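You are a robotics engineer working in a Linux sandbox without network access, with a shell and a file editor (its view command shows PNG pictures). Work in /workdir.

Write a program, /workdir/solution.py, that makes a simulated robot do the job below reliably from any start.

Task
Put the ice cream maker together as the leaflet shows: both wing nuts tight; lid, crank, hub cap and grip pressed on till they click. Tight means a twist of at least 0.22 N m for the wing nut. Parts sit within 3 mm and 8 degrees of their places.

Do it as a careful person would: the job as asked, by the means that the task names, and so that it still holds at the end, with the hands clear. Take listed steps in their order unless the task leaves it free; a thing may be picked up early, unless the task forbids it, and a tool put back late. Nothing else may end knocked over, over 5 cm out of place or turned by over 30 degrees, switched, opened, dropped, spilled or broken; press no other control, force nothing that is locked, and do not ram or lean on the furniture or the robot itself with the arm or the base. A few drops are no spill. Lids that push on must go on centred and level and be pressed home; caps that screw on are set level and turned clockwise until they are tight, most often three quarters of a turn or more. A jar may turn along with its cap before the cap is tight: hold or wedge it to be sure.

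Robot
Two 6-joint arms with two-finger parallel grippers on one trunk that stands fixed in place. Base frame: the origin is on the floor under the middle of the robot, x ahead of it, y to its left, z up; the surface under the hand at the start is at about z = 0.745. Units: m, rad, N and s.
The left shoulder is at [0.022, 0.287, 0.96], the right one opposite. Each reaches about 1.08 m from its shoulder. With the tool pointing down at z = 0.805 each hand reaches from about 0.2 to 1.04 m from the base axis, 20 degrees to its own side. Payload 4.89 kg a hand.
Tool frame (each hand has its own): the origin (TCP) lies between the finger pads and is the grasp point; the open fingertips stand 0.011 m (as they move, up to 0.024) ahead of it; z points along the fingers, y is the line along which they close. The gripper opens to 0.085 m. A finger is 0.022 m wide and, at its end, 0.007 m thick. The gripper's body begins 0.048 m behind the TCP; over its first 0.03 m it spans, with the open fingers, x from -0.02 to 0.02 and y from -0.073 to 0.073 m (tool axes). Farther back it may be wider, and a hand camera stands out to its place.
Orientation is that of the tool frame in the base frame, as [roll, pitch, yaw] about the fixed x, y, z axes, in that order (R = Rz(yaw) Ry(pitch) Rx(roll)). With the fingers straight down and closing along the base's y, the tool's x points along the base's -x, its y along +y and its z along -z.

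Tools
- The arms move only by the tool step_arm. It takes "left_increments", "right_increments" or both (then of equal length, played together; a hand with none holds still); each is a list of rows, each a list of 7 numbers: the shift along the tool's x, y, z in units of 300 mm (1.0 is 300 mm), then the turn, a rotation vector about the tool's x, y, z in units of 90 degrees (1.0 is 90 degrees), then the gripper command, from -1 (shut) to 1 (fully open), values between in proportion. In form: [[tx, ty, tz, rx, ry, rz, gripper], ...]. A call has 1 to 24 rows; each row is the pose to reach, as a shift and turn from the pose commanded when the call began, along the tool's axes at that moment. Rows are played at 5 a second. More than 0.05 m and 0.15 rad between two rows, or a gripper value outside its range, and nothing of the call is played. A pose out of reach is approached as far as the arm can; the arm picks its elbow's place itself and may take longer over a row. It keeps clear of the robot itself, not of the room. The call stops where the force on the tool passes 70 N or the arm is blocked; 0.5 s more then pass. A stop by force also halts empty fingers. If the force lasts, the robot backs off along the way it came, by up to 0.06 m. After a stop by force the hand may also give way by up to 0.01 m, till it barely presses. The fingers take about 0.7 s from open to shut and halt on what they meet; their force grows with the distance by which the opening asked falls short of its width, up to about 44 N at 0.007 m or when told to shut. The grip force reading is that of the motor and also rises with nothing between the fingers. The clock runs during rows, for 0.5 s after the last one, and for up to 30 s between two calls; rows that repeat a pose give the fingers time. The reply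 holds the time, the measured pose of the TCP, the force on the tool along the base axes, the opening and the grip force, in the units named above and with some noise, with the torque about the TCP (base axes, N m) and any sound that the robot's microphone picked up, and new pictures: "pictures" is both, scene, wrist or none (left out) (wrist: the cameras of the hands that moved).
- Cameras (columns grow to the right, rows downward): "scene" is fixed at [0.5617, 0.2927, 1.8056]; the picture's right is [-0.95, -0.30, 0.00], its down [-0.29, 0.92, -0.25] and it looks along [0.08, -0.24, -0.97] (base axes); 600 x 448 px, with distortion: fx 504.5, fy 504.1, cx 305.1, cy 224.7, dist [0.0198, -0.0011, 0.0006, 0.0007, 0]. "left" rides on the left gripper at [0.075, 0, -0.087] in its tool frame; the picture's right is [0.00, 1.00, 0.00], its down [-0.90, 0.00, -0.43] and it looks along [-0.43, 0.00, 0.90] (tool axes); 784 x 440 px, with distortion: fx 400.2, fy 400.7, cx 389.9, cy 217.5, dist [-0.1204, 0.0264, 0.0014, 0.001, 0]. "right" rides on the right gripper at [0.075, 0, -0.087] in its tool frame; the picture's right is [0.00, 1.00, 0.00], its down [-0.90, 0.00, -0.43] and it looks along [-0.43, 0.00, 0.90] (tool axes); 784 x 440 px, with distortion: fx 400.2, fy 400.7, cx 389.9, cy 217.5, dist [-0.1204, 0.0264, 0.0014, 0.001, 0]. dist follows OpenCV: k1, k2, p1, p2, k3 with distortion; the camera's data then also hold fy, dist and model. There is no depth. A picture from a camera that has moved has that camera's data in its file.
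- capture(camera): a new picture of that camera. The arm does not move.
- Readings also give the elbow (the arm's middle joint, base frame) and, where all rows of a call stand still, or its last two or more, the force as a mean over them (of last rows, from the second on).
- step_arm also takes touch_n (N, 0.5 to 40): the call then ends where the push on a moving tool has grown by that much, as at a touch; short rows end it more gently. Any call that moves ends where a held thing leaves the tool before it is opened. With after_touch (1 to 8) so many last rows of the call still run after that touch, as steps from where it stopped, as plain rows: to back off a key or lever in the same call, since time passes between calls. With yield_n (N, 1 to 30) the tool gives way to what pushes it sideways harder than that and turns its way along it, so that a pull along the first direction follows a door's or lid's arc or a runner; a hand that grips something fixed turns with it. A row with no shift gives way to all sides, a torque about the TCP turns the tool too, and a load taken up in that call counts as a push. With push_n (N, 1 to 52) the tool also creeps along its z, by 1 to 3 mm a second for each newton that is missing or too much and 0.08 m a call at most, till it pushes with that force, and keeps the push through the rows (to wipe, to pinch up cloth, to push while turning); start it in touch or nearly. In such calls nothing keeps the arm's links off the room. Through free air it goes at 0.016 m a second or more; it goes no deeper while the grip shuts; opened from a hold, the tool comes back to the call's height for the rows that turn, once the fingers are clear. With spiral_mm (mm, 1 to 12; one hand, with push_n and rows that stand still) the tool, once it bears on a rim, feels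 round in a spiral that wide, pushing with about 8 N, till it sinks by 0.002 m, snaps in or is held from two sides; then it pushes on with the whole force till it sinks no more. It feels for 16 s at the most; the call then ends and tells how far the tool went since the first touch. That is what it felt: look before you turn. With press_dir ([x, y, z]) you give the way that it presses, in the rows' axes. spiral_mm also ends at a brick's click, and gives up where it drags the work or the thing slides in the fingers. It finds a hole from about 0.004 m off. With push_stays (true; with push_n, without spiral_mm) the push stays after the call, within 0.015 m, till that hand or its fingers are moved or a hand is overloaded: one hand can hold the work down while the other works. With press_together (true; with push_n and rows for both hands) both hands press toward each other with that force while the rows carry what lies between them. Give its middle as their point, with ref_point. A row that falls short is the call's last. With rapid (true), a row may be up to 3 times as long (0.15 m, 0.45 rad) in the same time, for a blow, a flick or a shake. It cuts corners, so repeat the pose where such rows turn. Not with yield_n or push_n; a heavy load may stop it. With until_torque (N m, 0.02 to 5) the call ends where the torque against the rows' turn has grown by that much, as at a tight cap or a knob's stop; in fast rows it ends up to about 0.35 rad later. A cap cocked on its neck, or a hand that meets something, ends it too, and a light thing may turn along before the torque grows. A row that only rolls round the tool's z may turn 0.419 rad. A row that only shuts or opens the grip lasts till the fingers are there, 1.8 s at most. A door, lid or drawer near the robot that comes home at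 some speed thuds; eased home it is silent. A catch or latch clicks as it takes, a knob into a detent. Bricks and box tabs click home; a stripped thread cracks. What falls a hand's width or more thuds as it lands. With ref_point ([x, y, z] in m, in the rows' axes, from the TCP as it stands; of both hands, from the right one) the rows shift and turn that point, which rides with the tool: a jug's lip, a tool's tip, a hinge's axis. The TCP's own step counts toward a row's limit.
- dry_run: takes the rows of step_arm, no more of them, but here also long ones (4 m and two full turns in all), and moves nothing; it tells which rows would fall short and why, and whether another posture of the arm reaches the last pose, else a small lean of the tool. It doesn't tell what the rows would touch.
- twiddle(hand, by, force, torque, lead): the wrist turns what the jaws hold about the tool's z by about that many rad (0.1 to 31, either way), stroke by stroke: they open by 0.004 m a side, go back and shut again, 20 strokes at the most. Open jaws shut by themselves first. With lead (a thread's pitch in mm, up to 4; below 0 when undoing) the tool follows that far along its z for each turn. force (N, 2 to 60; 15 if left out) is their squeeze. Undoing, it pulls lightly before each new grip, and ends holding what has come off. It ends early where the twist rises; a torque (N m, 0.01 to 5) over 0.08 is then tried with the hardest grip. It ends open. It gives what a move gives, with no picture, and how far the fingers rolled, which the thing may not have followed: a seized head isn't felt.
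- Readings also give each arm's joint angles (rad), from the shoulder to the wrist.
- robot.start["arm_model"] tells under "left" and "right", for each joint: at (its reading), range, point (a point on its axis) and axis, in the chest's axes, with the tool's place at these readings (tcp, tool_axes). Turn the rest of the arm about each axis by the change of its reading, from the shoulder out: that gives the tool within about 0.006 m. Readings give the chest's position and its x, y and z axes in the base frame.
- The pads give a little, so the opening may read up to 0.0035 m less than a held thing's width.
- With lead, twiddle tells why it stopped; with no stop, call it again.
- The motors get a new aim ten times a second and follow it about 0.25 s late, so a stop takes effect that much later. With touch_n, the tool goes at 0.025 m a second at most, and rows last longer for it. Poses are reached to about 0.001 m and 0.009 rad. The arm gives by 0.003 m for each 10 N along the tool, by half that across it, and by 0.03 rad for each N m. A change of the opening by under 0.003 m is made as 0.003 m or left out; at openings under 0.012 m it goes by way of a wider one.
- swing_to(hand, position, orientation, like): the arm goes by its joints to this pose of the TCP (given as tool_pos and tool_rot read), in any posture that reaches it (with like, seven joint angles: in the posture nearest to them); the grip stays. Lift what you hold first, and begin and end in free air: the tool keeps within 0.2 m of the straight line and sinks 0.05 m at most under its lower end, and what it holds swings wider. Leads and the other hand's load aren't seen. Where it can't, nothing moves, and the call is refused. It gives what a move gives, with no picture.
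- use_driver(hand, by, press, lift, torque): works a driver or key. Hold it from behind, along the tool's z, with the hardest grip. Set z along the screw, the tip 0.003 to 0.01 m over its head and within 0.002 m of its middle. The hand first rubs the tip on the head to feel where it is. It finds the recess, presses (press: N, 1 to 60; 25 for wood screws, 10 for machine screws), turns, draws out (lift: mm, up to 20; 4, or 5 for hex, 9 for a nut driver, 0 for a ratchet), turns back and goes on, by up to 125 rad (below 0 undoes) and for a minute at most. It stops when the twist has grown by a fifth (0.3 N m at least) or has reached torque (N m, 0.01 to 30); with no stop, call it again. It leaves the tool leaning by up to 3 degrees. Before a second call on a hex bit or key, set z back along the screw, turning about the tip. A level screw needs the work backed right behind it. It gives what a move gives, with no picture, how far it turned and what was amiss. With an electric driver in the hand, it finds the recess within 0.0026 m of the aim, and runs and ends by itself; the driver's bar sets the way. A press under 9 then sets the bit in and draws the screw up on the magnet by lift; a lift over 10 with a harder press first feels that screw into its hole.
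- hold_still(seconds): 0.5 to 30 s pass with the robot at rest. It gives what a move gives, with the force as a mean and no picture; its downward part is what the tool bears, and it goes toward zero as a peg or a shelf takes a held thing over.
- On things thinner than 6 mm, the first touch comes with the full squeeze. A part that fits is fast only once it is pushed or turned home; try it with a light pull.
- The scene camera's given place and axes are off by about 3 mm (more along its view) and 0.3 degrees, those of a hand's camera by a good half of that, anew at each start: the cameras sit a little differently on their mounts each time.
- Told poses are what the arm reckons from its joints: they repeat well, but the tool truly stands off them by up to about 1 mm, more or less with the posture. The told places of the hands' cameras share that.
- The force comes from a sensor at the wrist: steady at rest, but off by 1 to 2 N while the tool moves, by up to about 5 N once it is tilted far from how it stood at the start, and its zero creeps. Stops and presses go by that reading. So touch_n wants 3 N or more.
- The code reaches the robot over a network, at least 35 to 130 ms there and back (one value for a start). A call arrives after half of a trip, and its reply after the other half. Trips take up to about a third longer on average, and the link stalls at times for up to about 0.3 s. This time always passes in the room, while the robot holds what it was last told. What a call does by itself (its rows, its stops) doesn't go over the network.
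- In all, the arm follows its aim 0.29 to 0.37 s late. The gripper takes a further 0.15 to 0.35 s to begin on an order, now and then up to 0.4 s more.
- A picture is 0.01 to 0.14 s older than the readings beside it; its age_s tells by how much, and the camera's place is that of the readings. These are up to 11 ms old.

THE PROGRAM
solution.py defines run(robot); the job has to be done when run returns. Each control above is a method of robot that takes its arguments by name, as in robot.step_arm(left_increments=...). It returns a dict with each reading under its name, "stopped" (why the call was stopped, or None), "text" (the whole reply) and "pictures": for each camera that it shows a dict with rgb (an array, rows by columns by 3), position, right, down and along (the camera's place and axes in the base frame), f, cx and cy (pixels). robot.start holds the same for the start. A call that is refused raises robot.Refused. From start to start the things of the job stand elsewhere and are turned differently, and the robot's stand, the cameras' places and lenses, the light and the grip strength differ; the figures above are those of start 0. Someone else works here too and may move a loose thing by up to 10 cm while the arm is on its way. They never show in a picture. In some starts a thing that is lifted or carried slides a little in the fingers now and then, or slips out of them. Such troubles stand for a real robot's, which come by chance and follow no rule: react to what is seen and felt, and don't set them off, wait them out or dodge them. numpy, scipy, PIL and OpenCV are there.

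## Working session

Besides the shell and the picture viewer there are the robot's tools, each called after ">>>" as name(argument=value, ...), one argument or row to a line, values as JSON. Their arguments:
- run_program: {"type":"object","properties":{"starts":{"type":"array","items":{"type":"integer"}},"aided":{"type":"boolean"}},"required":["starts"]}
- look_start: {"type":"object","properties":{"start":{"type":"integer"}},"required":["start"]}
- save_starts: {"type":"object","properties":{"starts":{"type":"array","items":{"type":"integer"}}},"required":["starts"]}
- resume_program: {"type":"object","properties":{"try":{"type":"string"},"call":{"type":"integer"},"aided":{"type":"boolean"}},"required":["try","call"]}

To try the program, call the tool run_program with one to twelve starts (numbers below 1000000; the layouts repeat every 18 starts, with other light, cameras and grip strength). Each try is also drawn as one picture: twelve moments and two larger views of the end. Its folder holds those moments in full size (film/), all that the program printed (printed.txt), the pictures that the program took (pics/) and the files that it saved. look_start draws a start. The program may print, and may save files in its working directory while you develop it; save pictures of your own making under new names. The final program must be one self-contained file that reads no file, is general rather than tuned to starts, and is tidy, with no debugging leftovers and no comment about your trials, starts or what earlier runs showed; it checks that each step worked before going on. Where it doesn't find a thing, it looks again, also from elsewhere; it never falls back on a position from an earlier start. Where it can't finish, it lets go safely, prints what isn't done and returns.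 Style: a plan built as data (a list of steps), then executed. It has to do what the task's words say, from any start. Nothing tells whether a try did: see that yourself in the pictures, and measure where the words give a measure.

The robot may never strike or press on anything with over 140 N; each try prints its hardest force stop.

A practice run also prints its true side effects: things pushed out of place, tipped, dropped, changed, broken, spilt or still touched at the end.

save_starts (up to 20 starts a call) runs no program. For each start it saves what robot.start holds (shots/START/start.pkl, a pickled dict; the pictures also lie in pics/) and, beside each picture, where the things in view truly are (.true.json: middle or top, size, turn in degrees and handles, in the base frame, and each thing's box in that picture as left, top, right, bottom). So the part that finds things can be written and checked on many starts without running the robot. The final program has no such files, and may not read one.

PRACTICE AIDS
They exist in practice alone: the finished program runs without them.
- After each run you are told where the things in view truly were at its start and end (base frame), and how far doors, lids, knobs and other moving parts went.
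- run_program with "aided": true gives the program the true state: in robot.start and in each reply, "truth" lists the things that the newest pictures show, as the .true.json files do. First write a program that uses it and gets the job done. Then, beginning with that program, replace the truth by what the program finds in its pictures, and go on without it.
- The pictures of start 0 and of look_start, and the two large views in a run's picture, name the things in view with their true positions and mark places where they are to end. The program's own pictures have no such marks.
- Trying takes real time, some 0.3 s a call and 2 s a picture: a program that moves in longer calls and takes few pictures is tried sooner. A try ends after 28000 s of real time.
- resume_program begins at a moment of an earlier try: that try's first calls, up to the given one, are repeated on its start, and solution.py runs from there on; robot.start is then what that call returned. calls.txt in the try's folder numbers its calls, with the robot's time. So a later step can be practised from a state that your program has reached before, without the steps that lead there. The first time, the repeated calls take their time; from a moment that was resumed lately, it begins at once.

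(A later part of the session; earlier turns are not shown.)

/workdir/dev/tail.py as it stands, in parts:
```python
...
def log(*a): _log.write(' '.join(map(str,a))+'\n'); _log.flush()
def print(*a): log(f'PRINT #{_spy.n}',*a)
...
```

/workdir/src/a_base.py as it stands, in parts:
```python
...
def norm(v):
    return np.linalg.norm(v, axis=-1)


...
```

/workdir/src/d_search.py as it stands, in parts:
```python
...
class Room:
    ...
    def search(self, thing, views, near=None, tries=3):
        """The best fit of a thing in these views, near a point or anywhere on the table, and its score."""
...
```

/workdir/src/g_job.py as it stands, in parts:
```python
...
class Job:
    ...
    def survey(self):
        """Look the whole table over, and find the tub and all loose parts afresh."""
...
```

```bash
cd /workdir; cat src/d_search.py
```

```text
# ---------------------------------------------------------------- finding things

TABLE, BOARD = 0.745, 0.755
EDGE_POINTS, FACE_POINTS, RING_POINTS = 56, 20, 16
SIGHTS = np.array([[np.sqrt(1 - z * z) * np.cos(2.4 * k), np.sqrt(1 - z * z) * np.sin(2.4 * k), z]
                   for k, z in enumerate(np.linspace(-0.995, 0.995, 160))])


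@dataclass(eq=False)
class Thing:
    name: str
    shape: Shape
    colours: tuple
    alike: int  # at how many turns about its z it looks the same; 0 if it is round
    pinches: tuple = ()  # where the fingers can take it; the first is the one to fit it by
    plain: float = 0.42  # the share of its edges that must show before a fit is believed
    pose: np.ndarray = None  # None while its place isn't known
    fitted: np.ndarray = None  # its pose in the tub's frame, once it sits in the ice cream maker

    @property
    def loose(self):
        return bool(self.pinches)

    @property
    def middle(self):
        return carry(self.pose, self.shape.middle[None])[0]

    def attitudes(self):
        """Turns that sample all the ways in which it can lie."""
        step = 18 if self.loose else 6
        spins = np.arange(0, -360 / self.alike, -step) if self.alike else [0]
        angles = [(yaw, lean, spin) for lean in range(0, 181 if self.loose else 1, step) for spin in spins
                  for yaw in np.linspace(0, 360, 1 + int(360 / step * np.sin(np.radians(lean))), endpoint=False)]
        return Rotation.from_euler("ZYZ", angles, degrees=True).as_matrix()


@functools.lru_cache(maxsize=None)
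def sketch(shape, sight):
    """A shape from one of the SIGHTS, as points about its middle with a run and a weight each.

    They lie on its edges, then on its faces, then in a ring just outside it.
    """
    toward = SIGHTS[sight]
    points, across, _, lengths = outline(shape, shape.middle + (0.3 + shape.radius) * toward, 3 * EDGE_POINTS)
    edges = np.c_[points, np.cross(across, toward), lengths * len(points) / EDGE_POINTS]
    plane = swing(Z, toward)[:3, :2]
    flat = shape.skin @ plane
    cells = np.int32((flat - flat.min(0)) / shape.radius * 12) @ (1, 100)
    order = np.lexsort((-shape.skin @ toward, cells))
    front = np.random.default_rng(0).permutation(order[np.r_[True, np.diff(cells[order]) > 0]])
    faces = np.c_[shape.skin[front], np.zeros((len(front), 3)), np.full(len(front), len(front) * shape.radius / 120)]
    corners = shape.skin[ConvexHull(flat).vertices]
    runs = np.roll(corners, -1, 0) - corners
    summed = np.r_[0, np.cumsum(norm(runs @ plane))]
    marks = np.interp((np.arange(RING_POINTS) + 0.5) * summed[-1] / RING_POINTS, summed, np.arange(len(summed)))
    sides = marks.astype(int)
    ring = (corners[sides] + (marks - sides)[:, None] * runs[sides]
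            + (0.08 * shape.radius + 3 * MM) * unit(np.cross(runs[sides], toward)))
    out = np.vstack([edges[np.linspace(0, len(edges) - 1, EDGE_POINTS).astype(int)],
                     faces[np.arange(FACE_POINTS) % len(faces)] / (1, 1, 1, 1, 1, 1, FACE_POINTS),
                     np.c_[ring, np.zeros((RING_POINTS, 3)), np.full(RING_POINTS, summed[-1] / RING_POINTS)]])
    out[:, :3] -= shape.middle
    return np.float32(out)


def level_grid(low, high, cell, height):
    x, y = np.meshgrid(np.arange(low[0], high[0], cell), np.arange(low[1], high[1], cell))
    return np.stack([x, y, np.full_like(x, height)], -1)


class Patch:
    """What a view shows round a point, laid on a level grid: the edges of a thing's colour, by direction."""

    WAYS = 12

    def __init__(self, view, thing, centre, tint, free):
        self.view, self.shape, self.eye = view, thing.shape, np.float32(view.eye[:3, 3])
        self.cell = np.clip(self.shape.radius / 30, 0.7 * MM, 2 * MM + self.shape.radius / 150)
        half = 1.7 * self.shape.radius + 0.012
        self.corner = np.float32(centre - (half, half, 0))
        grid = level_grid(centre - half, centre + half, self.cell, centre[2])
        spacing = self.cell * view.focal[0] / norm(centre - self.eye)
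        soft = cv2.GaussianBlur(view.rgb, (0, 0), max(0.3, 0.45 * spacing))
        rgb, tint, free = view.flatten(grid, soft, tint, free)
        self.in_sight = free[len(free) // 3:-len(free) // 3, len(free) // 3:-len(free) // 3].mean()
        gx, gy = slopes_of(rgb)
        xx, yy, xy = np.sum(gx * gx, 2), np.sum(gy * gy, 2), np.sum(gx * gy, 2)
        slope, way = np.sqrt(xx + yy), np.arctan2(2 * xy, xx - yy) / 2
        cells = np.float32(np.indices(slope.shape)[::-1].transpose(1, 2, 0))
        step = np.stack([np.cos(way), np.sin(way)], -1)
        ridge = np.all([slope >= cv2.remap(slope, cells + k * step, None, cv2.INTER_LINEAR) for k in (-1, 1)], 0)
        self.tint, self.free = cv2.blur(tint, (3, 3)), free > 0.9
        self.edges = ridge * clearness(slope, 0) * (0.25 + 0.75 * cv2.dilate(self.tint, np.ones((5, 5)))) * self.free
        off = (way[None] * self.WAYS / np.pi - np.arange(self.WAYS)[:, None, None]) % self.WAYS
        self.off = np.minimum(off, self.WAYS - off)

    def spread(self, blur):
        """Set how far (m) from an edge a point still counts."""
        cells = max(blur / self.cell, 0.8)
        out = np.float32(self.edges * np.exp(-0.5 * (self.off / (0.7 + cells / 6)) ** 2))
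        for axis in (1, 2):
            out = functools.reduce(np.maximum, (np.roll(out, k, axis) * np.float32(np.exp(-0.5 * (k / cells) ** 2))
                                                for k in range(-int(2 * cells + 1), int(2 * cells + 2))))
        self.gain = np.float32(self.free * np.vstack([out - 0.22, [self.tint - 0.3, np.minimum(0.4 - self.tint, 0)]]))
        self.gain[:, [0, -1]] = self.gain[:, :, [0, -1]] = 0

    def score(self, turns, middles, offsets=((0, 0),)):
        """How well the shape's edges are borne out, for each pose and each level offset."""
        turns, middles = np.float32(turns), np.float32(middles)
        sights, index = np.unique(np.argmax(((self.eye - middles)[:, None] @ turns)[:, 0] @ SIGHTS.T, 1),
                                  return_inverse=True)
        drawn = np.array([sketch(self.shape, sight) for sight in sights])[index]
        rays = drawn[..., :3] @ turns.transpose(0, 2, 1) + (middles - self.eye)[:, None]
        runs = drawn[..., 3:6] @ turns.transpose(0, 2, 1)
        slant = rays[..., :2] / np.minimum(rays[..., 2:], -1e-3)
        runs = runs[..., :2] - slant * runs[..., 2:]
        ways = np.int32(np.round(np.arctan2(runs[..., 0], -runs[..., 1]) * self.WAYS / np.pi)) % self.WAYS
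        ways[:, EDGE_POINTS:] = self.WAYS + np.repeat([0, 1], [FACE_POINTS, RING_POINTS])
        cells = np.int32((slant * (self.corner[2] - self.eye[2]) + (self.eye - self.corner)[:2]) / self.cell + 0.5)
        rows, columns = self.free.shape
        return np.stack([np.einsum("ij,ij->i", drawn[..., 6], self.gain[
            ways, np.clip(cells[..., 1] + dy, 0, rows - 1), np.clip(cells[..., 0] + dx, 0, columns - 1)])
            for dx, dy in np.int32(np.round(np.divide(offsets, self.cell)))], 1)


def distinct(thing, turns, middles, scores, count, apart):
    """The best poses that differ from each other by a share of the thing's size."""
    chosen, scores = [], scores.copy()
    while len(chosen) < count and np.isfinite(scores.max()):
        k = np.argmax(scores)
        chosen.append(k)
        same = norm(middles - middles[k]) / thing.shape.radius + norm(turns[:, :, 2] - turns[k, :, 2]) < apart
        if thing.alike:
            same &= np.abs(turns[:, :, 0] @ turns[k, :, 0]) > np.cos(apart)
        scores[same] = -np.inf
    return chosen


def guesses(thing, patches, centre, floors, room, count=6):
    """The poses near a point that fit the patches best, each with its score."""
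    shape, chance = thing.shape, np.random.default_rng(0)
    size = min(shape.radius, 0.1)

    def sunk(turns, middles):
        """What a pose loses for reaching into the table or other things."""
        points = (shape.outposts(24) - shape.middle) @ turns.transpose(0, 2, 1) + middles[:, None]
        depth = -room.distance(points, [thing], far=0).min(1)
        return thing.loose * len(patches) * 0.3 * size * np.maximum(0, depth / MM - 2 - 20 * size)

    turns = thing.attitudes()
    heights = -((shape.hull - shape.middle) @ turns[:, 2].T).min(0)
    middles = np.vstack([np.c_[np.tile(centre[:2], (len(turns), 1)), floor + heights] for floor in floors])
    turns = np.tile(turns, (len(floors), 1, 1))
    offsets = np.mgrid[-3:4, -3:4].reshape(2, -1).T * (0.15 * shape.radius + MM)
    for patch in patches:
        patch.spread(0.13 * size + MM)
    scores = sum(patch.score(turns, middles, offsets) for patch in patches)
    middles[:, :2] += offsets[scores.argmax(1)]
    scores = scores.max(1) - 0.5 * sunk(turns, middles)
    upright = np.argmax(scores - 9 * (turns[:, 2, 2] < 0.99))
    chosen = [upright, *distinct(thing, turns, middles, scores, 23, 0.4)]
    turns, middles = turns[chosen], middles[chosen]
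    for scale in (1, 0.6, 0.36, 0.2):
        for patch in patches:
            patch.spread(0.1 * size * scale + 0.5 * MM)
        for _ in range(2):
            jolts = chance.normal(size=(len(turns), 40, 6)) * scale * (1, 1, 1, 1, 1, 0.6)
            jolts[:, 0] = jolts[0, :, :2] = 0
            jolts[..., [0, 1, 5]] *= thing.loose
            spins = Rotation.from_rotvec(0.12 * size / shape.radius * jolts[..., :3].reshape(-1, 3)).as_matrix()
            turns = spins @ np.repeat(turns, 40, 0)
            middles = (middles[:, None] + 0.07 * size * jolts[..., 3:]).reshape(-1, 3)
            scores = sum(patch.score(turns, middles)[:, 0] for patch in patches) - sunk(turns, middles)
            best = np.arange(0, len(scores), 40) + scores.reshape(-1, 40).argmax(1)
            turns, middles, scores = turns[best], middles[best], scores[best]
    return [(scores[k] / len(patches), pose(turns[k], middles[k]) @ shift(-shape.middle))
            for k in {0, *distinct(thing, turns, middles, scores, count, 0.3)} if scores[k] > 0]


class Room:
    """What is known of the table and the things on it."""

    def __init__(self, things):
        self.things = things
        self.top = None  # points round the rim of the table top

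    def bodies(self, skip=()):
        return [(thing.shape, thing.pose) for thing in self.things if thing.pose is not None and thing not in skip]

    def distance(self, points, skip=(), far=0.05):
        return np.minimum(points[..., 2] - TABLE, distance_to(self.bodies(skip), points, far))

    def find_table(self, views):
        grid = level_grid((0.2, -1.1), (1.6, 1.1), 0.005, TABLE)
        wood, seen = np.sum([view.flatten(grid, view.colour(["table"]) * view.uncovered([]), view.uncovered([]))
                             for view in views], 0)
        wood = cv2.morphologyEx(np.uint8(cv2.blur(wood / (seen + 0.1), (3, 3)) > 0.5), cv2.MORPH_OPEN, np.ones((3, 3)))
        _, labels, stats, _ = cv2.connectedComponentsWithStats(cv2.morphologyEx(wood, cv2.MORPH_CLOSE, np.ones((13, 13))))
        points = grid[labels == 1 + np.argmax(stats[1:, cv2.CC_STAT_AREA])]
        corners = points[ConvexHull(points[:, :2]).vertices]
        rim = np.vstack([np.linspace(a, b, 8) for a, b in zip(corners, np.roll(corners, 1, 0))])
        self.top = rim - 6 * MM * unit(rim - rim.mean(0))

    def spots(self, thing, views, tints, frees, count):
        """Points over the table where most of the thing's colour is seen."""
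        shape = thing.shape
        cell = max(shape.radius / 10, 3 * MM)
        votes, grids = [], []
        tops = np.arange(0.015, shape.high[2] + 0.02, 0.05) if thing.loose else [min(shape.high[2] * 0.7, 0.1)]
        for height in tops:
            grid = level_grid(self.top.min(0), self.top.max(0), cell, TABLE + height)
            total, weight = 0, 0.3
            for view, tint, free in zip(views, tints, frees):
                laid = np.dstack(view.flatten(grid, cv2.blur(tint * free, (3, 3)), free))
                inner, outer = (cv2.GaussianBlur(laid, (0, 0), k * shape.radius / cell) for k in (0.45, 1.2))
                stands_out = inner[..., 0] / (inner[..., 1] + 0.05) - outer[..., 0] / (outer[..., 1] + 0.05)
                total, weight = total + inner[..., 1] * np.sqrt(np.maximum(stands_out, 0)), weight + inner[..., 1]
            votes.append(total / weight)
            grids.append(grid)
        votes, points, out = np.ravel(votes), np.reshape(grids, (-1, 3)), []
        while len(out) < count and votes.max() > 0.08:
            out.append(points[np.argmax(votes)])
            votes[norm((points - out[-1])[:, :2]) < shape.radius] = 0
        return out

    def fits_in(self, thing, at):
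        """Whether a thing could lie so: on the table, and not inside another."""
        points = carry(at, thing.shape.skin[::len(thing.shape.skin) // 200 + 1])
        middle = tuple(np.float32(points.mean(0)[:2]))
        sunk = self.distance(points, [thing]) < -3 * MM - 0.03 * thing.shape.radius
        return cv2.pointPolygonTest(np.float32(self.top[:, :2]), middle, False) > 0 and sunk.mean() < 0.08

    def search(self, thing, views, near=None, tries=3):
        """The best fit of a thing in these views, near a point or anywhere on the table, and its score."""
        others = self.bodies([thing] + [other for other in self.things if thing.loose and "board" in other.colours])
        tints = [view.colour(thing.colours) * view.cover([self.top]) for view in views]
        frees = [view.uncovered(others) for view in views]
        floors = (TABLE, BOARD) if thing.loose else (TABLE,)
        found = []
        for spot in [near] if near is not None else self.spots(thing, views, tints, frees, tries):
            centre = np.r_[spot[:2], TABLE + 0.005 + thing.shape.middle[2] * 0.8]
            patches = [Patch(view, thing, centre, tint, free) for view, tint, free in zip(views, tints, frees)]
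            patches.sort(key=lambda patch: -patch.in_sight / norm(patch.eye - centre))
            patches = [patch for patch in patches[:4] if patch.in_sight > 0.2]
            if patches:
                found += [(score, at, [patch.view for patch in patches])
                          for score, at in guesses(thing, patches, centre, floors, self) if self.fits_in(thing, at)]
        found.sort(key=lambda guess: -guess[0])
        give = (5, 5, 5, 10, 10, 10) if thing.loose else (8, 8, 1, 0.1, 0.1, 5)
        fits = [(score, refine(thing.shape, at, seen_in, self.bodies([thing]), give, blurs=(2.5, 1.5, 1, 0.8)))
                for score, at, seen_in in found[:7] if score > 0.6 * found[0][0]]
        return max([(score * fit.share ** 2, fit) for score, fit in fits], key=lambda pair: pair[0], default=(0, None))

    def polish(self, thing, at, views):
        """The closest fit near a pose; one that stands level is preferred where it fits as well."""
        shape, bodies, chance = thing.shape, self.bodies([thing]), np.random.default_rng(0)
        best = refine(shape, at, views, bodies, (4, 4, 4, 6, 6, 6), blurs=(3, 2, 1.3, 0.8))
        for jolt in chance.normal(size=(5, 6)):
            middle = carry(best.pose, shape.middle[None])[0]
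            start = shift(1.2 * MM * jolt[:3]) @ about(middle, turn(jolt[3:], 3)) @ best.pose
            fit = refine(shape, start, views, bodies, (4, 4, 4, 6, 6, 6), blurs=(2.5, 1.5, 1, 0.8))
            best = max(best, fit, key=lambda fit: fit.share)
        if shape is BRIDGE and tilt(best.pose) > 90:
            best.pose = best.pose @ about(shape.middle, turn(X, 180))
        if tilt(best.pose) < 12:
            start = about(carry(best.pose, shape.middle[None])[0], swing(best.pose[:3, 2], Z)) @ best.pose
            flat = refine(shape, start, views, bodies, (4, 4, 3, 0.003, 0.003, 6), blurs=(3, 2, 1.3, 1, 0.8))
            best = flat if flat.share > best.share - 0.04 else best
        over = self.distance(carry(best.pose, shape.skin), [thing]).min()
        if -4 * MM < over < 2 * MM:
            best.pose = shift(0, 0, -over / 2) @ best.pose
        return best

    def inside(self, point):
        """How far a point is from the table's edge."""
        return cv2.pointPolygonTest(np.float32(self.top[:, :2]), tuple(point[:2]), True)

    def is_flat(self, points, thing):
        """Whether sets of points all lie on one bare surface, but for this thing."""
        return np.abs(self.distance(points + 0.012 * Z, [thing]) - 0.012).max(-1) < 3 * MM

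    def free_spots(self, thing, radius):
        """Points on the table or a board with flat, empty room all round."""
        disc = np.c_[np.vstack([circle(radius * k, count=16) for k in (1, 0.66, 0.33)]), np.zeros(48)]
        grid = np.vstack([level_grid((0.5, -0.5), (0.9, 0.55), 0.025, floor).reshape(-1, 3) for floor in (TABLE, BOARD)])
        flat = grid[self.is_flat(grid[:, None] + disc, thing)]
        return flat[[self.inside(point) > thing.shape.radius + 0.07 for point in flat]]

    def survey(self, groups, views, tries=3):
        """Find the things of each group; of those that look alike, the plainest is taken first."""
        for group in groups:
            missing = [thing for thing in group if thing.pose is None and thing.fitted is None]
            while missing:
                results = [self.search(thing, views, tries=tries) for thing in missing]
                best = np.argmax([score for score, _ in results])
                thing, fit = missing.pop(best), results[best][1]
                if fit:
                    thing.pose = fit.pose


def label_side(at, views, bodies):
    """The tub's pose, turned so that its pale label is on its -y side."""
    around = np.radians([-15, -8, 0, 8, 15])
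    normals = np.c_[np.sin(around), -np.cos(around), 0 * around]
    points = np.array([(71.5 + 0.08 * z) * normals + z * Z for z in (45, 55, 65)]) * MM
    blues = [], []
    for (k, half), view in itertools.product(enumerate(HALF_TURNS), views):
        places = carry(at @ half, points)
        facing = np.sum(unit(view.eye[:3, 3] - places) @ (at @ half)[:3, :3] * normals, -1)
        seen = (facing > 0.3) & view.sees(places.reshape(-1, 3), bodies).reshape(facing.shape)
        if seen.sum() > 5:
            blue = view.flatten(places, view.rgb)[0][..., 2]
            blues[k].append(np.median(blue[seen]) / np.median(view.rgb[..., 2]))
    return at @ HALF_TURNS[np.argmax([np.median(side) if side else 0.32 for side in blues])]
```

```bash
cd /workdir; sed -n 274,293p src/g_job.py; grep -n -E "STEP|catch|ledge|PRINT|sight|take|gauge" runs/023_start107/log.txt | cut -c1-220 | sed -n 1,50p
```

```text
            raise Trouble(f"the {thing.name} has moved")
        self.misses += 1
        for back, speed in ((0.008, 0.025), (0, 0.015)):
            stopped = hand.slide(tool @ shift(0, 0, -back), speed, touch_n=5)
            if stopped and gap(hand.tool, tool)[0] > 0.0025:
                raise Trouble(f"the fingers met something on their way to the {thing.name}")
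        if hold.grazes:
            growth = fingertip(hold.pinch.width * MM) - fingertip(hold.opening)
            if not stopped:
                hand.slide(shift(0, 0, -3 * MM) @ hand.tool @ shift(0, 0, growth), 0.004, touch_n=3)
            hand.slide(hand.tool @ shift(0, 0, -growth))
        missed = (inv(hand.tool) @ tool)[:3, 3] * (1, 0, 1)
        hand.tare()
        hand.grip(0)
        if abs(hand.width - hold.pinch.width * MM) > 0.003:
            hand.grip(hold.opening)
            raise Trouble(f"the fingers didn't close on the {thing.name} as they should")
        hand.load, hand.held_at, hand.held_width = thing, shift(missed) @ hold.at, hand.width
        hand.taken_from, thing.pose, thing.fitted, self.misses = thing.pose, None, None, 0
        return fit
1:STEP can t=0 #0
5: sight #39 tub share=0.67 [68.4 64.4 68.2] seen=[100. 100. 100.] moved [0. 0. 0.] c=[767.5  15.2 826.2] yaw=-88 tilt=0.0 ERR=[0.5 0.2 0.2] true yaw=-88.0 tilt=0
6: take #39 left can (0, 0, 92) open=85 cost=0.5 lean 0->0 tilt 0->0 [767.4  15.1 760.2]
11: gauge #48 share=0.60 [59.8] seen=[87.2] shift [ 0.3 -0.1  0.4] turn [-0.  0.  0.]  c=[766.6  15.4 962.5] yaw=-13 tilt=0.2 ERR=[ 0.6 -0.6  0.5] true yaw=70.0 tilt=1
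16: ledge #53 13 calls=4 off=[ 0.4 -0.3] h=7.8
23: sight #61 tub share=0.64 [62.8 64.5] seen=[85.  84.3] moved [-0.  0. -0.] c=[767.6  15.2 826. ] yaw=-88 tilt=0.0 ERR=[0.6 0.2 0. ] true yaw=-88.0 tilt=0
25:STEP dasher t=120.0 #61
28: sight #73 can share=0.75 [78.6 77.7 67.5] seen=[ 89.8 100.   88.2] moved [-0.5  0.1  0. ] c=[767.3  14.5 813. ] yaw=-11 tilt=0.0 ERR=[ 0.3 -0.5  0. ] true yaw=70.0 tilt=0
29: take #73 left dasher (0, 0, 152) open=34 cost=0.0 lean 0->0 tilt 0->0 [768.2  14.6 764.5]
35: gauge #82 share=0.59 [59.1] seen=[94.3] shift [ 0.  -0.1  0.7] turn [ 0. -0. -0.]  c=[767.4  14.9 965.8] yaw=92 tilt=0.4 ERR=[ 0.4 -1.1 -0.2] true yaw=-88.0 tilt=0
40: catch #88 True h=100.2 aim=[0. 0.] foot=[ 0.8 -1.9] contact=[25.3  5.2] F=[ 0.  -0.6  6.1]
45: catch #95 True h=99.0 aim=[-0.7 -0.1] foot=[ 1.4 -2.3] contact=[ 12.6 -10.7] F=[ 0.2 -0.4  5.5]
50: catch #101 True h=100.5 aim=[-1.2  0.3] foot=[-1.9 -0.8] contact=[-32.1 -39.4] F=[0.8 0.3 6.6]
55: catch #108 True h=100.2 aim=[-0.8  0.9] foot=[-1.7  0. ] contact=[3.9 2.9] F=[ 0.  -0.1  6.4]
60: catch #114 True h=100.5 aim=[-1.3  0.4] foot=[-2.1 -0.5] contact=[  3.2 -43.8] F=[-0.1  0.4  6.4]
65: catch #121 True h=100.3 aim=[-1.4  1.1] foot=[-1.8  0.3] contact=[ 10.5 -47.6] F=[-0.5  0.5  6.1]
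70: catch #128 True h=99.9 aim=[-1.5  1.8] foot=[-1.8  1.5] contact=[ -3.2 -45.7] F=[0.1 0.4 6.4]
75: catch #134 True h=100.2 aim=[-1.5  2.5] foot=[-1.3  1.1] contact=[  9.8 -48.1] F=[0.  0.5 7.4]
80: catch #141 True h=100.0 aim=[-1.6  3.2] foot=[-0.9  2.2] contact=[-11.4 -22.5] F=[-1.  -0.3  6.6]
85: catch #147 True h=100.2 aim=[-1.3  3.8] foot=[0.1 3.5] contact=[52.  36.7] F=[-1.1 -1.1  5.8]
90: catch #153 True h=100.3 aim=[-1.9  3.4] foot=[-0.4  4.3] contact=[39.7 19.9] F=[-0.7 -0.2  5.8]
92:PRINT #155 dasher: the dasher won't go into its place
96:STEP dasher t=266.3 #160
98: sight #164 can share=0.63 [53.8 71.7] seen=[43.2 47.5] moved [1.2 0.2 0. ] c=[768.2  14.9 813. ] yaw=-11 tilt=0.0 ERR=[ 0.2 -0.1  0. ] true yaw=71.0 tilt=0
101: sight #171 can share=0.59 [54.2 49.6 71.8] seen=[51.2 53.5 54.1] moved [-0.  0.  0.] c=[768.7  14.5 812.7] yaw=-11 tilt=0.0 ERR=[ 0.7 -0.5 -0.3] true yaw=71.0 tilt=0
103: take #171 left dasher (0, 0, 152) open=34 cost=0.0 lean 0->0 tilt 0->0 [768.7  14.5 764.2]
109:PRINT #178 dasher: the fingers didn't close on the dasher as they should
111:STEP dasher t=310.2 #181
113: sight #185 can share=0.56 [43.5 68.8] seen=[59.3 56.4] moved [-0.2  0.1  0. ] c=[768.4  14.7 812.8] yaw=-11 tilt=0.0 ERR=[ 0.4 -0.3 -0.2] true yaw=71.0 tilt=0
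116: sight #192 can share=0.58 [56.4 45.2 72.1] seen=[49.6 53.9 57.4] moved [ 0.1 -0.2  0. ] c=[768.5  14.5 812.8] yaw=-11 tilt=0.0 ERR=[ 0.5 -0.5 -0.2] true yaw=71.0 tilt=0
118: take #192 left dasher (0, 0, 152) open=34 cost=0.0 lean 0->0 tilt 0->0 [768.5  14.5 764.3]
124:PRINT #199 dasher: the fingers didn't close on the dasher as they should
126:STEP dasher t=354.8 #202
128: sight #206 can share=0.56 [46.3 65.8] seen=[56.8 56.8] moved [-0.2  0.1  0. ] c=[768.3  14.7 812.8] yaw=-11 tilt=0.0 ERR=[ 0.3 -0.3 -0.2] true yaw=71.0 tilt=0
131: sight #213 can share=0.60 [57.8 45.8 74. ] seen=[51.8 53.9 59.7] moved [ 0.2 -0.   0. ] c=[768.5  14.5 813. ] yaw=-11 tilt=0.0 ERR=[ 0.5 -0.5 -0. ] true yaw=71.0 tilt=0
133: take #213 left dasher (0, 0, 152) open=34 cost=0.0 lean 0->0 tilt 0->0 [768.5  14.5 764.5]
139:PRINT #220 dasher: the fingers didn't close on the dasher as they should
141:STEP dasher t=399.0 #223
143: sight #227 can share=0.57 [43.4 70.9] seen=[59.7 54.7] moved [-0.3  0.1  0. ] c=[768.2  14.7 812.8] yaw=-11 tilt=0.0 ERR=[ 0.2 -0.3 -0.2] true yaw=71.0 tilt=0
146: sight #234 can share=0.61 [54.8 51.6 73.6] seen=[52.2 53.5 59.4] moved [ 0.3 -0.2  0. ] c=[768.5  14.4 812.9] yaw=-11 tilt=0.0 ERR=[ 0.5 -0.6 -0.1] true yaw=71.0 tilt=0
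148: take #234 left dasher (0, 0, 152) open=34 cost=0.0 lean 0->0 tilt 0->0 [768.5  14.4 764.4]
154:PRINT #241 dasher: the fingers didn't close on the dasher as they should
156:STEP dasher t=443.5 #244
158: sight #248 can share=0.58 [50.2 65. ] seen=[54.7 58.4] moved [-0.3  0.1  0. ] c=[768.3  14.6 812.9] yaw=-11 tilt=0.0 ERR=[ 0.3 -0.4 -0.1] true yaw=71.0 tilt=0
161: sight #255 can share=0.59 [57.8 47.1 70.9] seen=[52.  53.5 55.1] moved [ 0.3 -0.1  0. ] c=[768.5  14.4 812.9] yaw=-11 tilt=0.0 ERR=[ 0.5 -0.6 -0.1] true yaw=71.0 tilt=0
163: take #255 left dasher (0, 0, 152) open=34 cost=0.0 lean 0->0 tilt 0->0 [768.5  14.4 764.4]
169:PRINT #262 dasher: the fingers didn't close on the dasher as they should
171:STEP dasher t=487.9 #265
173: sight #269 can share=0.55 [42.1 68.2] seen=[60.1 57.2] moved [-0.2  0.1  0. ] c=[768.3  14.7 812.8] yaw=-11 tilt=0.0 ERR=[ 0.3 -0.3 -0.2] true yaw=71.0 tilt=0
176: sight #276 can share=0.58 [54.3 47.8 71.3] seen=[50.  53.5 58. ] moved [ 0.2 -0.2  0. ] c=[768.5  14.4 812.7] yaw=-11 tilt=0.0 ERR=[ 0.5 -0.6 -0.3] true yaw=71.0 tilt=0
```

```bash
cd /workdir; for s in 101 97 92; do r=$(ls -d runs/02[23]_start$s | tail -1); echo == $r; awk '/STEP hub cap/{f=1} /STEP grip/{f=0} f' $r/log.txt | cut -c1-210 | tail -16; done
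```

```text
== runs/023_start101
   #887 t=1750.5 r n=7 p=[770.6  30.5 958.6] F=[0.2, 0.0, 0.0] Mz=-0.01 w=21.6 {'touch_n': 4}  
 ledge #887 9.4 calls=2 off=[-0.1 -0.1] h=4.1
   #888 t=1751.8 r n=13 p=[770.5  30.3 956.7] F=[-0.2, -0.3, 0.8] Mz=-0.01 w=21.6 {'touch_n': 4} the force on the tool changed by as muc 
 inserted #888 h=2.2
   #889 t=1753.7 r n=6 p=[770.9  30.5 956.5] F=[-1.0, -0.8, 10.9] Mz=-0.02 w=21.6 {'push_n': 12}  
   #890 t=1755.6 r n=6 p=[771.   30.5 956.3] F=[-2.6, -1.9, 21.0] Mz=-0.01 w=21.6 {'push_n': 22}  
   #891 t=1757.3 r n=1 p=[772.1  30.8 955.4] F=[-0.3, -0.1, 0.6] Mz=-0.03 w=33.6   {'heard': 'snap'}
   #893 t=1760.5 r n=1 p=[770.7  30.8 979. ] F=[-0.3, 0.2, -0.5] Mz=-0.03 w=85.2   
   #894 t=1762.4 r n=1 p=[770.7  30.8 979. ] F=[-0.6, 0.2, -0.4] Mz=-0.03 w=0.0   
   #896 t=1765.8 r n=6 p=[770.5  29.6 979.1] F=[-0.3, 0.0, 0.4] Mz=-0.01 w=0.0 {'touch_n': 4}  
   #897 t=1768.0 r n=9 p=[770.6  30.6 971.6] F=[-0.1, -0.3, 1.0] Mz=-0.02 w=0.0 {'touch_n': 3} the force on the tool changed by as muc 
 finished #897 h=17.1 sounds=snap
   #899 t=1771.4 r n=1 p=[ 770.1   30.4 1006.9] F=[-0.1, -0.2, -0.3] Mz=-0.06 w=84.7   
 tub #903 share=0.55 [56.5 54. ] seen=[58.6 46.6] moved [ 0.  -0.1 -0.2] 0.03
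 sight #903 dasher share=0.00 [0. 0.] seen=[0. 0.] moved [0. 0. 0.] c=[770.8  30.4 850.9] yaw=-99 tilt=0.0 ERR=[ 0.8 -0.6 -0.1] true yaw=-99.0 tilt=0
 examine #903 share=0.63 [65.4 60.5] seen=[100. 100.] off [0.6 0.1 2.2] c=[771.1  30.8 938.7] yaw=155 tilt=2.3 ERR=[ 1.1 -0.2  0.7] true yaw=-152.0 tilt=0
== runs/022_start97
   #610 t=1147.4 r n=7 p=[718.   -6.4 957.9] F=[0.4, 1.0, -0.3] Mz=0.0 w=22.1 {'touch_n': 4}  
 ledge #610 9.4 calls=2 off=[0.5 0.1] h=4.1
   #611 t=1148.9 r n=6 p=[717.8  -5.9 956.2] F=[-0.2, 1.0, 1.1] Mz=0.0 w=22.1 {'touch_n': 4} the force on the tool changed by as muc 
 inserted #611 h=2.4
   #612 t=1150.8 r n=6 p=[717.9  -5.7 955.9] F=[-0.7, 0.3, 11.8] Mz=-0.01 w=22.1 {'push_n': 12}  
   #613 t=1152.6 r n=6 p=[718.   -5.9 955.3] F=[-0.7, 0.3, 20.7] Mz=-0.01 w=21.6 {'push_n': 22}  
   #614 t=1154.3 r n=1 p=[718.2  -5.8 954.8] F=[0.7, 0.2, 0.2] Mz=-0.01 w=33.6   {'heard': 'snap'}
   #616 t=1157.5 r n=1 p=[717.4  -6.3 979. ] F=[0.3, 0.7, -0.4] Mz=-0.02 w=85.3   
   #617 t=1159.2 r n=1 p=[717.4  -6.3 979. ] F=[0.4, 0.6, -0.5] Mz=-0.02 w=0.0   
   #619 t=1162.5 r n=6 p=[718.8  -6.  978.3] F=[0.5, -0.3, 0.6] Mz=0.01 w=0.0 {'touch_n': 4}  
   #620 t=1164.6 r n=9 p=[718.8  -5.8 970.7] F=[-0.6, 0.7, 0.9] Mz=0.0 w=0.0 {'touch_n': 3} the force on the tool changed by as muc 
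 finished #620 h=16.9 sounds=snap
   #622 t=1168.0 r n=1 p=[ 718.8   -5.  1005.7] F=[0.5, 0.0, -0.9] Mz=-0.02 w=85.3   
 tub #626 share=0.53 [55.3 50.1] seen=[51.2 52.2] moved [-0.1  0.1 -0.1] 0.02
 sight #626 dasher share=0.00 [0. 0.] seen=[0. 0.] moved [0. 0. 0.] c=[717.8  -6.2 850.2] yaw=6 tilt=0.0 ERR=[-1.2 -0.2 -0.8] true yaw=7.0 tilt=0
 examine #626 share=0.61 [66.1 55.5] seen=[100. 100.] off [ 0.7 -0.2  2.2] c=[718.4  -6.1 938. ] yaw=35 tilt=1.5 ERR=[-1.6 -0.1  0. ] true yaw=-107.0 tilt=0
== runs/023_start92
 took #570 share=0.84 [83.9] seen=[100.] w=22.0
 gauge #574 share=0.66 [65.9] seen=[77.3] shift [ 0.  -0.   0.1] turn [0. 0. 0.]  c=[767.4   5.7 959.8] yaw=24 tilt=0.4 ERR=[ 0.4 -0.3  0.8] true yaw=20.0 tilt=1
 tub #574 share=0.58 [57.9] seen=[47.] moved [-0.   0.   0.3] -0.26
   #577 t=1174.4 r n=2 p=[767.5   6.  966.4] F=[-0.9, 0.3, 1.2] Mz=0.0 w=22.0 {'touch_n': 4}  
   #578 t=1176.7 r n=7 p=[767.6   5.4 958.2] F=[-0.6, 0.0, 0.9] Mz=-0.02 w=22.0 {'touch_n': 4}  
 ledge #578 9.4 calls=2 off=[ 0.1 -0.1] h=4.1
   #579 t=1178.1 r n=13 p=[767.5   5.1 956.5] F=[-0.8, -0.1, 2.3] Mz=-0.02 w=22.0 {'touch_n': 4} the force on the tool changed by as muc 
 inserted #579 h=2.4
   #580 t=1180.1 r n=6 p=[767.8   5.1 956.3] F=[-1.7, -0.6, 10.8] Mz=-0.03 w=22.0 {'push_n': 12}  
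   #581 t=1182.1 r n=6 p=[768.2   4.7 955.5] F=[-3.7, -2.2, 20.1] Mz=-0.02 w=22.0 {'push_n': 22}  {'heard': 'snap'}
 finished #581 h=1.4 sounds=snap
   #582 t=1184.4 r n=1 p=[768.    4.7 955.6] F=[-0.9, 0.3, 2.2] Mz=-0.03 w=33.5   
   #584 t=1187.8 r n=1 p=[767.3   4.8 979.1] F=[-0.7, 0.5, 1.4] Mz=-0.02 w=85.2   
 tub #588 share=0.54 [56.9 51.2] seen=[55.9 49. ] moved [ 0.2 -0.2  0.3] 0.15
 sight #588 dasher share=0.00 [0. 0.] seen=[0. 0.] moved [0. 0. 0.] c=[768.1   5.4 850.9] yaw=-111 tilt=0.0 ERR=[ 0.1  0.4 -0.1] true yaw=68.0 tilt=0
 examine #588 share=0.57 [57.1 57.1] seen=[100. 100.] off [-0.   0.   0.7] c=[768.3   5.5 937.3] yaw=27 tilt=1.9 ERR=[0.3 0.5 0.3] true yaw=20.0 tilt=0
```

```bash
cd /workdir; ls -d runs/0{19,20,21,22,23}_* | wc -l; for r in runs/0{1[5-9],2[0-3]}_start*; do [ -f $r/log.txt ] && grep -H -B1 "slipped" $r/log.txt | grep -E "slipped" | sed 's/runs.//; s/.log.txt//' | cut -c1-110; done | awk '{print}' | head -50; echo; grep -h -E "push_n.*heard" runs/02[0-3]_start*/log.txt | sed -E "s/.*push_n': ([0-9]+).*heard': '(.*)'.*/\1 \2/" | sort -n | uniq -c
```

```text
37
016_start55:PRINT bridge: the bridge slipped out of the fingers
016_start55:PRINT bridge: the bridge slipped out of the fingers
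016_start59:PRINT can: the can slipped out of the fingers
016_start59:PRINT lid: the lid slipped out of the fingers
016_start59:PRINT bridge: the bridge slipped out of the fingers
018_start57:PRINT #665 second wing nut: the second wing nut slipped out of the fingers
018_start59:PRINT #80 dasher: the dasher slipped out of the fingers
018_start64:PRINT #340 first wing nut: the first wing nut slipped out of the fingers
018_start66:PRINT #639 second wing nut: the second wing nut slipped out of the fingers
018_start66:PRINT #660 second wing nut: the second wing nut slipped out of the fingers
018_start71:PRINT #448 first wing nut: the first wing nut slipped out of the fingers
019_start59:PRINT #193 bushing: the bushing slipped out of the fingers
020_start55:PRINT #193 bushing: the bushing slipped out of the fingers
020_start55:PRINT #241 bushing: the bushing slipped out of the fingers
020_start59:PRINT #119 lid: the lid slipped out of the fingers
020_start59:PRINT #576 crank: the crank slipped out of the fingers
021_start75:PRINT #538 hub cap: the hub cap slipped out of the fingers
021_start76:PRINT #287 bridge: the bridge slipped out of the fingers
021_start80:PRINT #48 can: the can slipped out of the fingers
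021_start85:PRINT #279 first wing nut: the first wing nut slipped out of the fingers
022_start92:PRINT #170 bridge: the bridge slipped out of the fingers
022_start92:PRINT #309 first wing nut: the first wing nut slipped out of the fingers
022_start92:PRINT #357 first wing nut: the first wing nut slipped out of the fingers
022_start92:PRINT #405 first wing nut: the first wing nut slipped out of the fingers
022_start92:PRINT #453 first wing nut: the first wing nut slipped out of the fingers
023_start101:PRINT #113 lid: the lid slipped out of the fingers
023_start101:PRINT #163 lid: the lid slipped out of the fingers
023_start101:PRINT #276 bridge: the bridge slipped out of the fingers
023_start101:PRINT #684 crank: the crank slipped out of the fingers
023_start101:PRINT #942 grip: the grip slipped out of the fingers

      6 12 snap
     36 22 snap
     15 25 snap
      9 36 snap
      1 36 snap, pop
      1 45 snap
      2 52 snap
```

```bash
cd /workdir; cat > dev/slips.py <<'E'
import re,glob,numpy as np
for f in sorted(glob.glob('runs/0[12]*_start*/log.txt')):
    L=open(f).read().split('\n'); tub=None; took=None
    for i,l in enumerate(L):
        m=re.search(r'^survey.*tub=\[\s*([-\d.]+)\s+([-\d.]+)',l)
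        if m: tub=np.array([float(m[1]),float(m[2])])
        if l.startswith(' took'):
            m=re.search(r't=([\d.]+).*p=\[(.*?)\]',L[i-1]); took=(float(m[1]),np.array(m[2].split(),float)) if m else None
        if 'slipped' in l and 'PRINT' in l and took and tub is not None:
            m=re.search(r't=([\d.]+).*p=\[(.*?)\]',L[i-1])
            if m:
                p=np.array(m[2].split(),float)
                print(f[5:-8],l.split(':')[0].split()[-1],f"dt={float(m[1])-took[0]:.1f} moved={np.linalg.norm((p-took[1])[:2]):.0f} up={p[2]-took[1][2]:.0f} to_tub={np.linalg.norm(p[:2]-tub):.0f} of {np.linalg.norm(took[1][:2]-tub):.0f}",L[i-1][-50:].strip()[-38:])
E
python dev/slips.py; grep -l "pop" runs/02*/log.txt; grep -h -B3 -A8 "snap, pop" runs/02*/log.txt | cut -c1-190
```

```text
018_start57 nut dt=304.0 moved=419 up=142 to_tub=95 of 324 he held thing left the tool; the comma
018_start59 dasher dt=3.3 moved=1 up=126 to_tub=244 of 244 e held thing left the tool; the comman
018_start64 nut dt=234.0 moved=361 up=144 to_tub=99 of 303 he held thing left the tool; the comma
018_start66 nut dt=294.6 moved=143 up=141 to_tub=95 of 227 he held thing left the tool; the comma
018_start66 nut dt=3.9 moved=2 up=-1 to_tub=101 of 100 he held thing left the tool; the comma
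018_start71 nut dt=198.9 moved=202 up=142 to_tub=100 of 274 he torque grew by the amount asked; th
019_start59 bushing dt=4.1 moved=6 up=214 to_tub=254 of 261 the tool; the comman {'heard': 'thud'}
020_start55 bushing dt=1.3 moved=0 up=35 to_tub=224 of 225 e held thing left the tool; the comman
020_start55 bushing dt=1.5 moved=0 up=35 to_tub=225 of 225 e held thing left the tool; the comman
020_start59 lid dt=1.7 moved=0 up=35 to_tub=439 of 439 e held thing left the tool; the comman
020_start59 crank dt=1.5 moved=0 up=35 to_tub=2 of 3 e held thing left the tool; the comman
021_start75 cap dt=5.9 moved=165 up=244 to_tub=256 of 421 t the tool; the comm {'heard': 'thud'}
021_start76 bridge dt=6.1 moved=113 up=216 to_tub=208 of 321 t the tool; the comm {'heard': 'thud'}
021_start80 can dt=7.7 moved=311 up=183 to_tub=95 of 405 the tool; the comman {'heard': 'thud'}
021_start85 nut dt=1.0 moved=1 up=17 to_tub=259 of 259 he held thing left the tool; the comma
022_start92 bridge dt=3.6 moved=60 up=35 to_tub=247 of 307 he held thing left the tool; the comma
022_start92 nut dt=5.4 moved=38 up=25 to_tub=206 of 175 the held thing left the tool; the comm
022_start92 nut dt=1.6 moved=0 up=35 to_tub=205 of 205 he held thing left the tool; the comma
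022_start92 nut dt=1.6 moved=1 up=35 to_tub=208 of 208 he held thing left the tool; the comma
022_start92 nut dt=1.4 moved=0 up=35 to_tub=209 of 209 he held thing left the tool; the comma
023_start101 lid dt=1.4 moved=0 up=35 to_tub=413 of 412 e held thing left the tool; the comman
023_start101 lid dt=4.5 moved=162 up=44 to_tub=245 of 407 e held thing left the tool; the comman
023_start101 bridge dt=1.3 moved=0 up=34 to_tub=225 of 225 e held thing left the tool; the comman
023_start101 crank dt=3.7 moved=34 up=80 to_tub=171 of 205 he held thing left the tool; the comma
023_start101 grip dt=1.8 moved=0 up=34 to_tub=284 of 284 he held thing left the tool; the comma
runs/022_start106/log.txt
   #641 t=1256.0 r n=6 p=[787.3 -46.3 978.5] F=[0.4, 0.0, 0.6] Mz=0.0 w=0.0 {'touch_n': 4}  
   #642 t=1258.1 r n=9 p=[787.6 -46.3 971.1] F=[0.2, -0.5, 1.2] Mz=-0.02 w=0.0 {'touch_n': 3} the force on the tool changed by as muc 
   #643 t=1260.1 r n=6 p=[787.4 -46.2 970.7] F=[-0.8, -2.2, 24.6] Mz=-0.01 w=0.0 {'push_n': 25}  
   #644 t=1262.0 r n=6 p=[787.2 -46.2 969.7] F=[-3.4, -2.2, 35.5] Mz=-0.04 w=0.0 {'push_n': 36}  {'heard': 'snap, pop'}
 finished #644 h=15.3 sounds=snap, pop
   #645 t=1263.5 r n=4 p=[786.8 -46.5 984.2] F=[0.3, -0.2, -0.1] Mz=-0.02 w=0.0   {'heard': 'snap'}
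   #646 t=1265.5 r n=1 p=[786.8 -46.5 984.2] F=[0.8, -0.1, 0.0] Mz=-0.02 w=85.3   
 tub #650 share=0.56 [57.1 54.8] seen=[51.7 55.6] moved [ 0.1 -0.1  0.2] 0.02
 sight #650 dasher share=0.00 [0. 0.] seen=[0. 0.] moved [0. 0. 0.] c=[787.1 -46.  850.6] yaw=-91 tilt=0.0 ERR=[-0.9  1.  -0.4] true yaw=-91.0 tilt=0
 examine #650 share=0.69 [70.3 68.6] seen=[100. 100.] off [0.3 0.2 0.9] c=[787.2 -45.5 937.1] yaw=104 tilt=2.4 ERR=[-0.8  1.5  0.1] true yaw=165.0 tilt=0
STEP grip t=1268.8 #650
 polish #656 grip share=0.75 [65.4 85.2 75.6] seen=[100. 100. 100.] c=[ 728.9 -353.8  767.5] yaw=127 tilt=85.8 ERR=[-0.1  1.2 -0.5] true yaw=104.0 tilt=86
 take #656 right grip (0, 0, 36) open=50 cost=5.1 lean 40->46 tilt 86->0 [ 725. -325.  755.]
```

```bash
cd /workdir; grep -h PRINT runs/0{18,19,20,21,22,23}_start*/log.txt | sed -E 's/PRINT (#[0-9]+ )?//; s/first |second //g' | cut -c1-90 | sort | uniq -c | sort -rn | head -50; grep -H "didn't click" runs/0*/log.txt | cut -c1-100
```

```text
     22 wing nut: the wing nut won't stand
     18 wing nut: the left camera can't get a view of it
     15 The ice cream maker is put together.
     10 wing nut: the wing nut slipped out of the fingers
      9 dasher: the fingers didn't close on the dasher as they should
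      8 wing nut: the fingers met something on their way to the wing nut
      8 wing nut: the fingers didn't close on the wing nut as they should
      7 crank: the crank didn't click
      6 bushing: the bushing won't go into its place
      5 wing nut: the wing nut can't be found
      5 Not done: wing nut, wing nut, crank, hub cap, grip
      5 Not done: wing nut, crank, hub cap, grip
      4 wing nut: the wing nut doesn't meet its stud
      4 grip: the fingers didn't close on the grip as they should
      4 dasher: the dasher won't go into its place
      4 crank: the fingers didn't close on the crank as they should
      3 lid: the lid slipped out of the fingers
      3 bushing: the bushing slipped out of the fingers
      3 bridge: the bridge slipped out of the fingers
      2 wing nut: the wing nut has moved
      2 crank: the crank slipped out of the fingers
      2 bushing: the bushing isn't in its place
      2 bridge: the fingers can't get at the bridge
      2 Not done: dasher, lid, bridge, bushing, wing nut, wing nut, crank, hub cap, grip
      2 Not done: crank, hub cap, grip
      1 wing nut: the tub turns along with the nut
      1 wing nut: the left hand didn't get there: stopped in row 13 (left hand): the force on the 
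      1 wing nut: the fingers can't get at the wing nut
      1 lid: the lid has moved
      1 lid: the fingers didn't close on the lid as they should
      1 hub cap: the hub cap slipped out of the fingers
      1 hub cap: the fingers didn't close on the hub cap as they should
      1 grip: the grip slipped out of the fingers
      1 grip: the grip didn't click
      1 dasher: the dasher slipped out of the fingers
      1 dasher: the dasher can't be found
      1 can: the can slipped out of the fingers
      1 can: the can can't be found
      1 bridge: the bridge won't go into its place
      1 bridge: the bridge has moved
      1 Not done: grip
      1 Not done: can, dasher, lid, bridge, bushing, wing nut, wing nut, crank, hub cap, grip
      1 Not done: bushing, wing nut, wing nut, crank, hub cap, grip
      1 Not done: bridge, bushing, wing nut, wing nut, crank, hub cap, grip
runs/020_start59/log.txt:PRINT #532 crank: the crank didn't click
runs/020_start59/log.txt:PRINT #560 crank: the crank didn't click
runs/020_start59/log.txt:PRINT #608 crank: the crank didn't click
runs/020_start66/log.txt:PRINT #471 crank: the crank didn't click
runs/020_start66/log.txt:PRINT #499 crank: the crank didn't click
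runs/020_start66/log.txt:PRINT #526 crank: the crank didn't click
runs/020_start66/log.txt:PRINT #553 crank: the crank didn't click
runs/021_start75/log.txt:PRINT #719 grip: the grip didn't click
```

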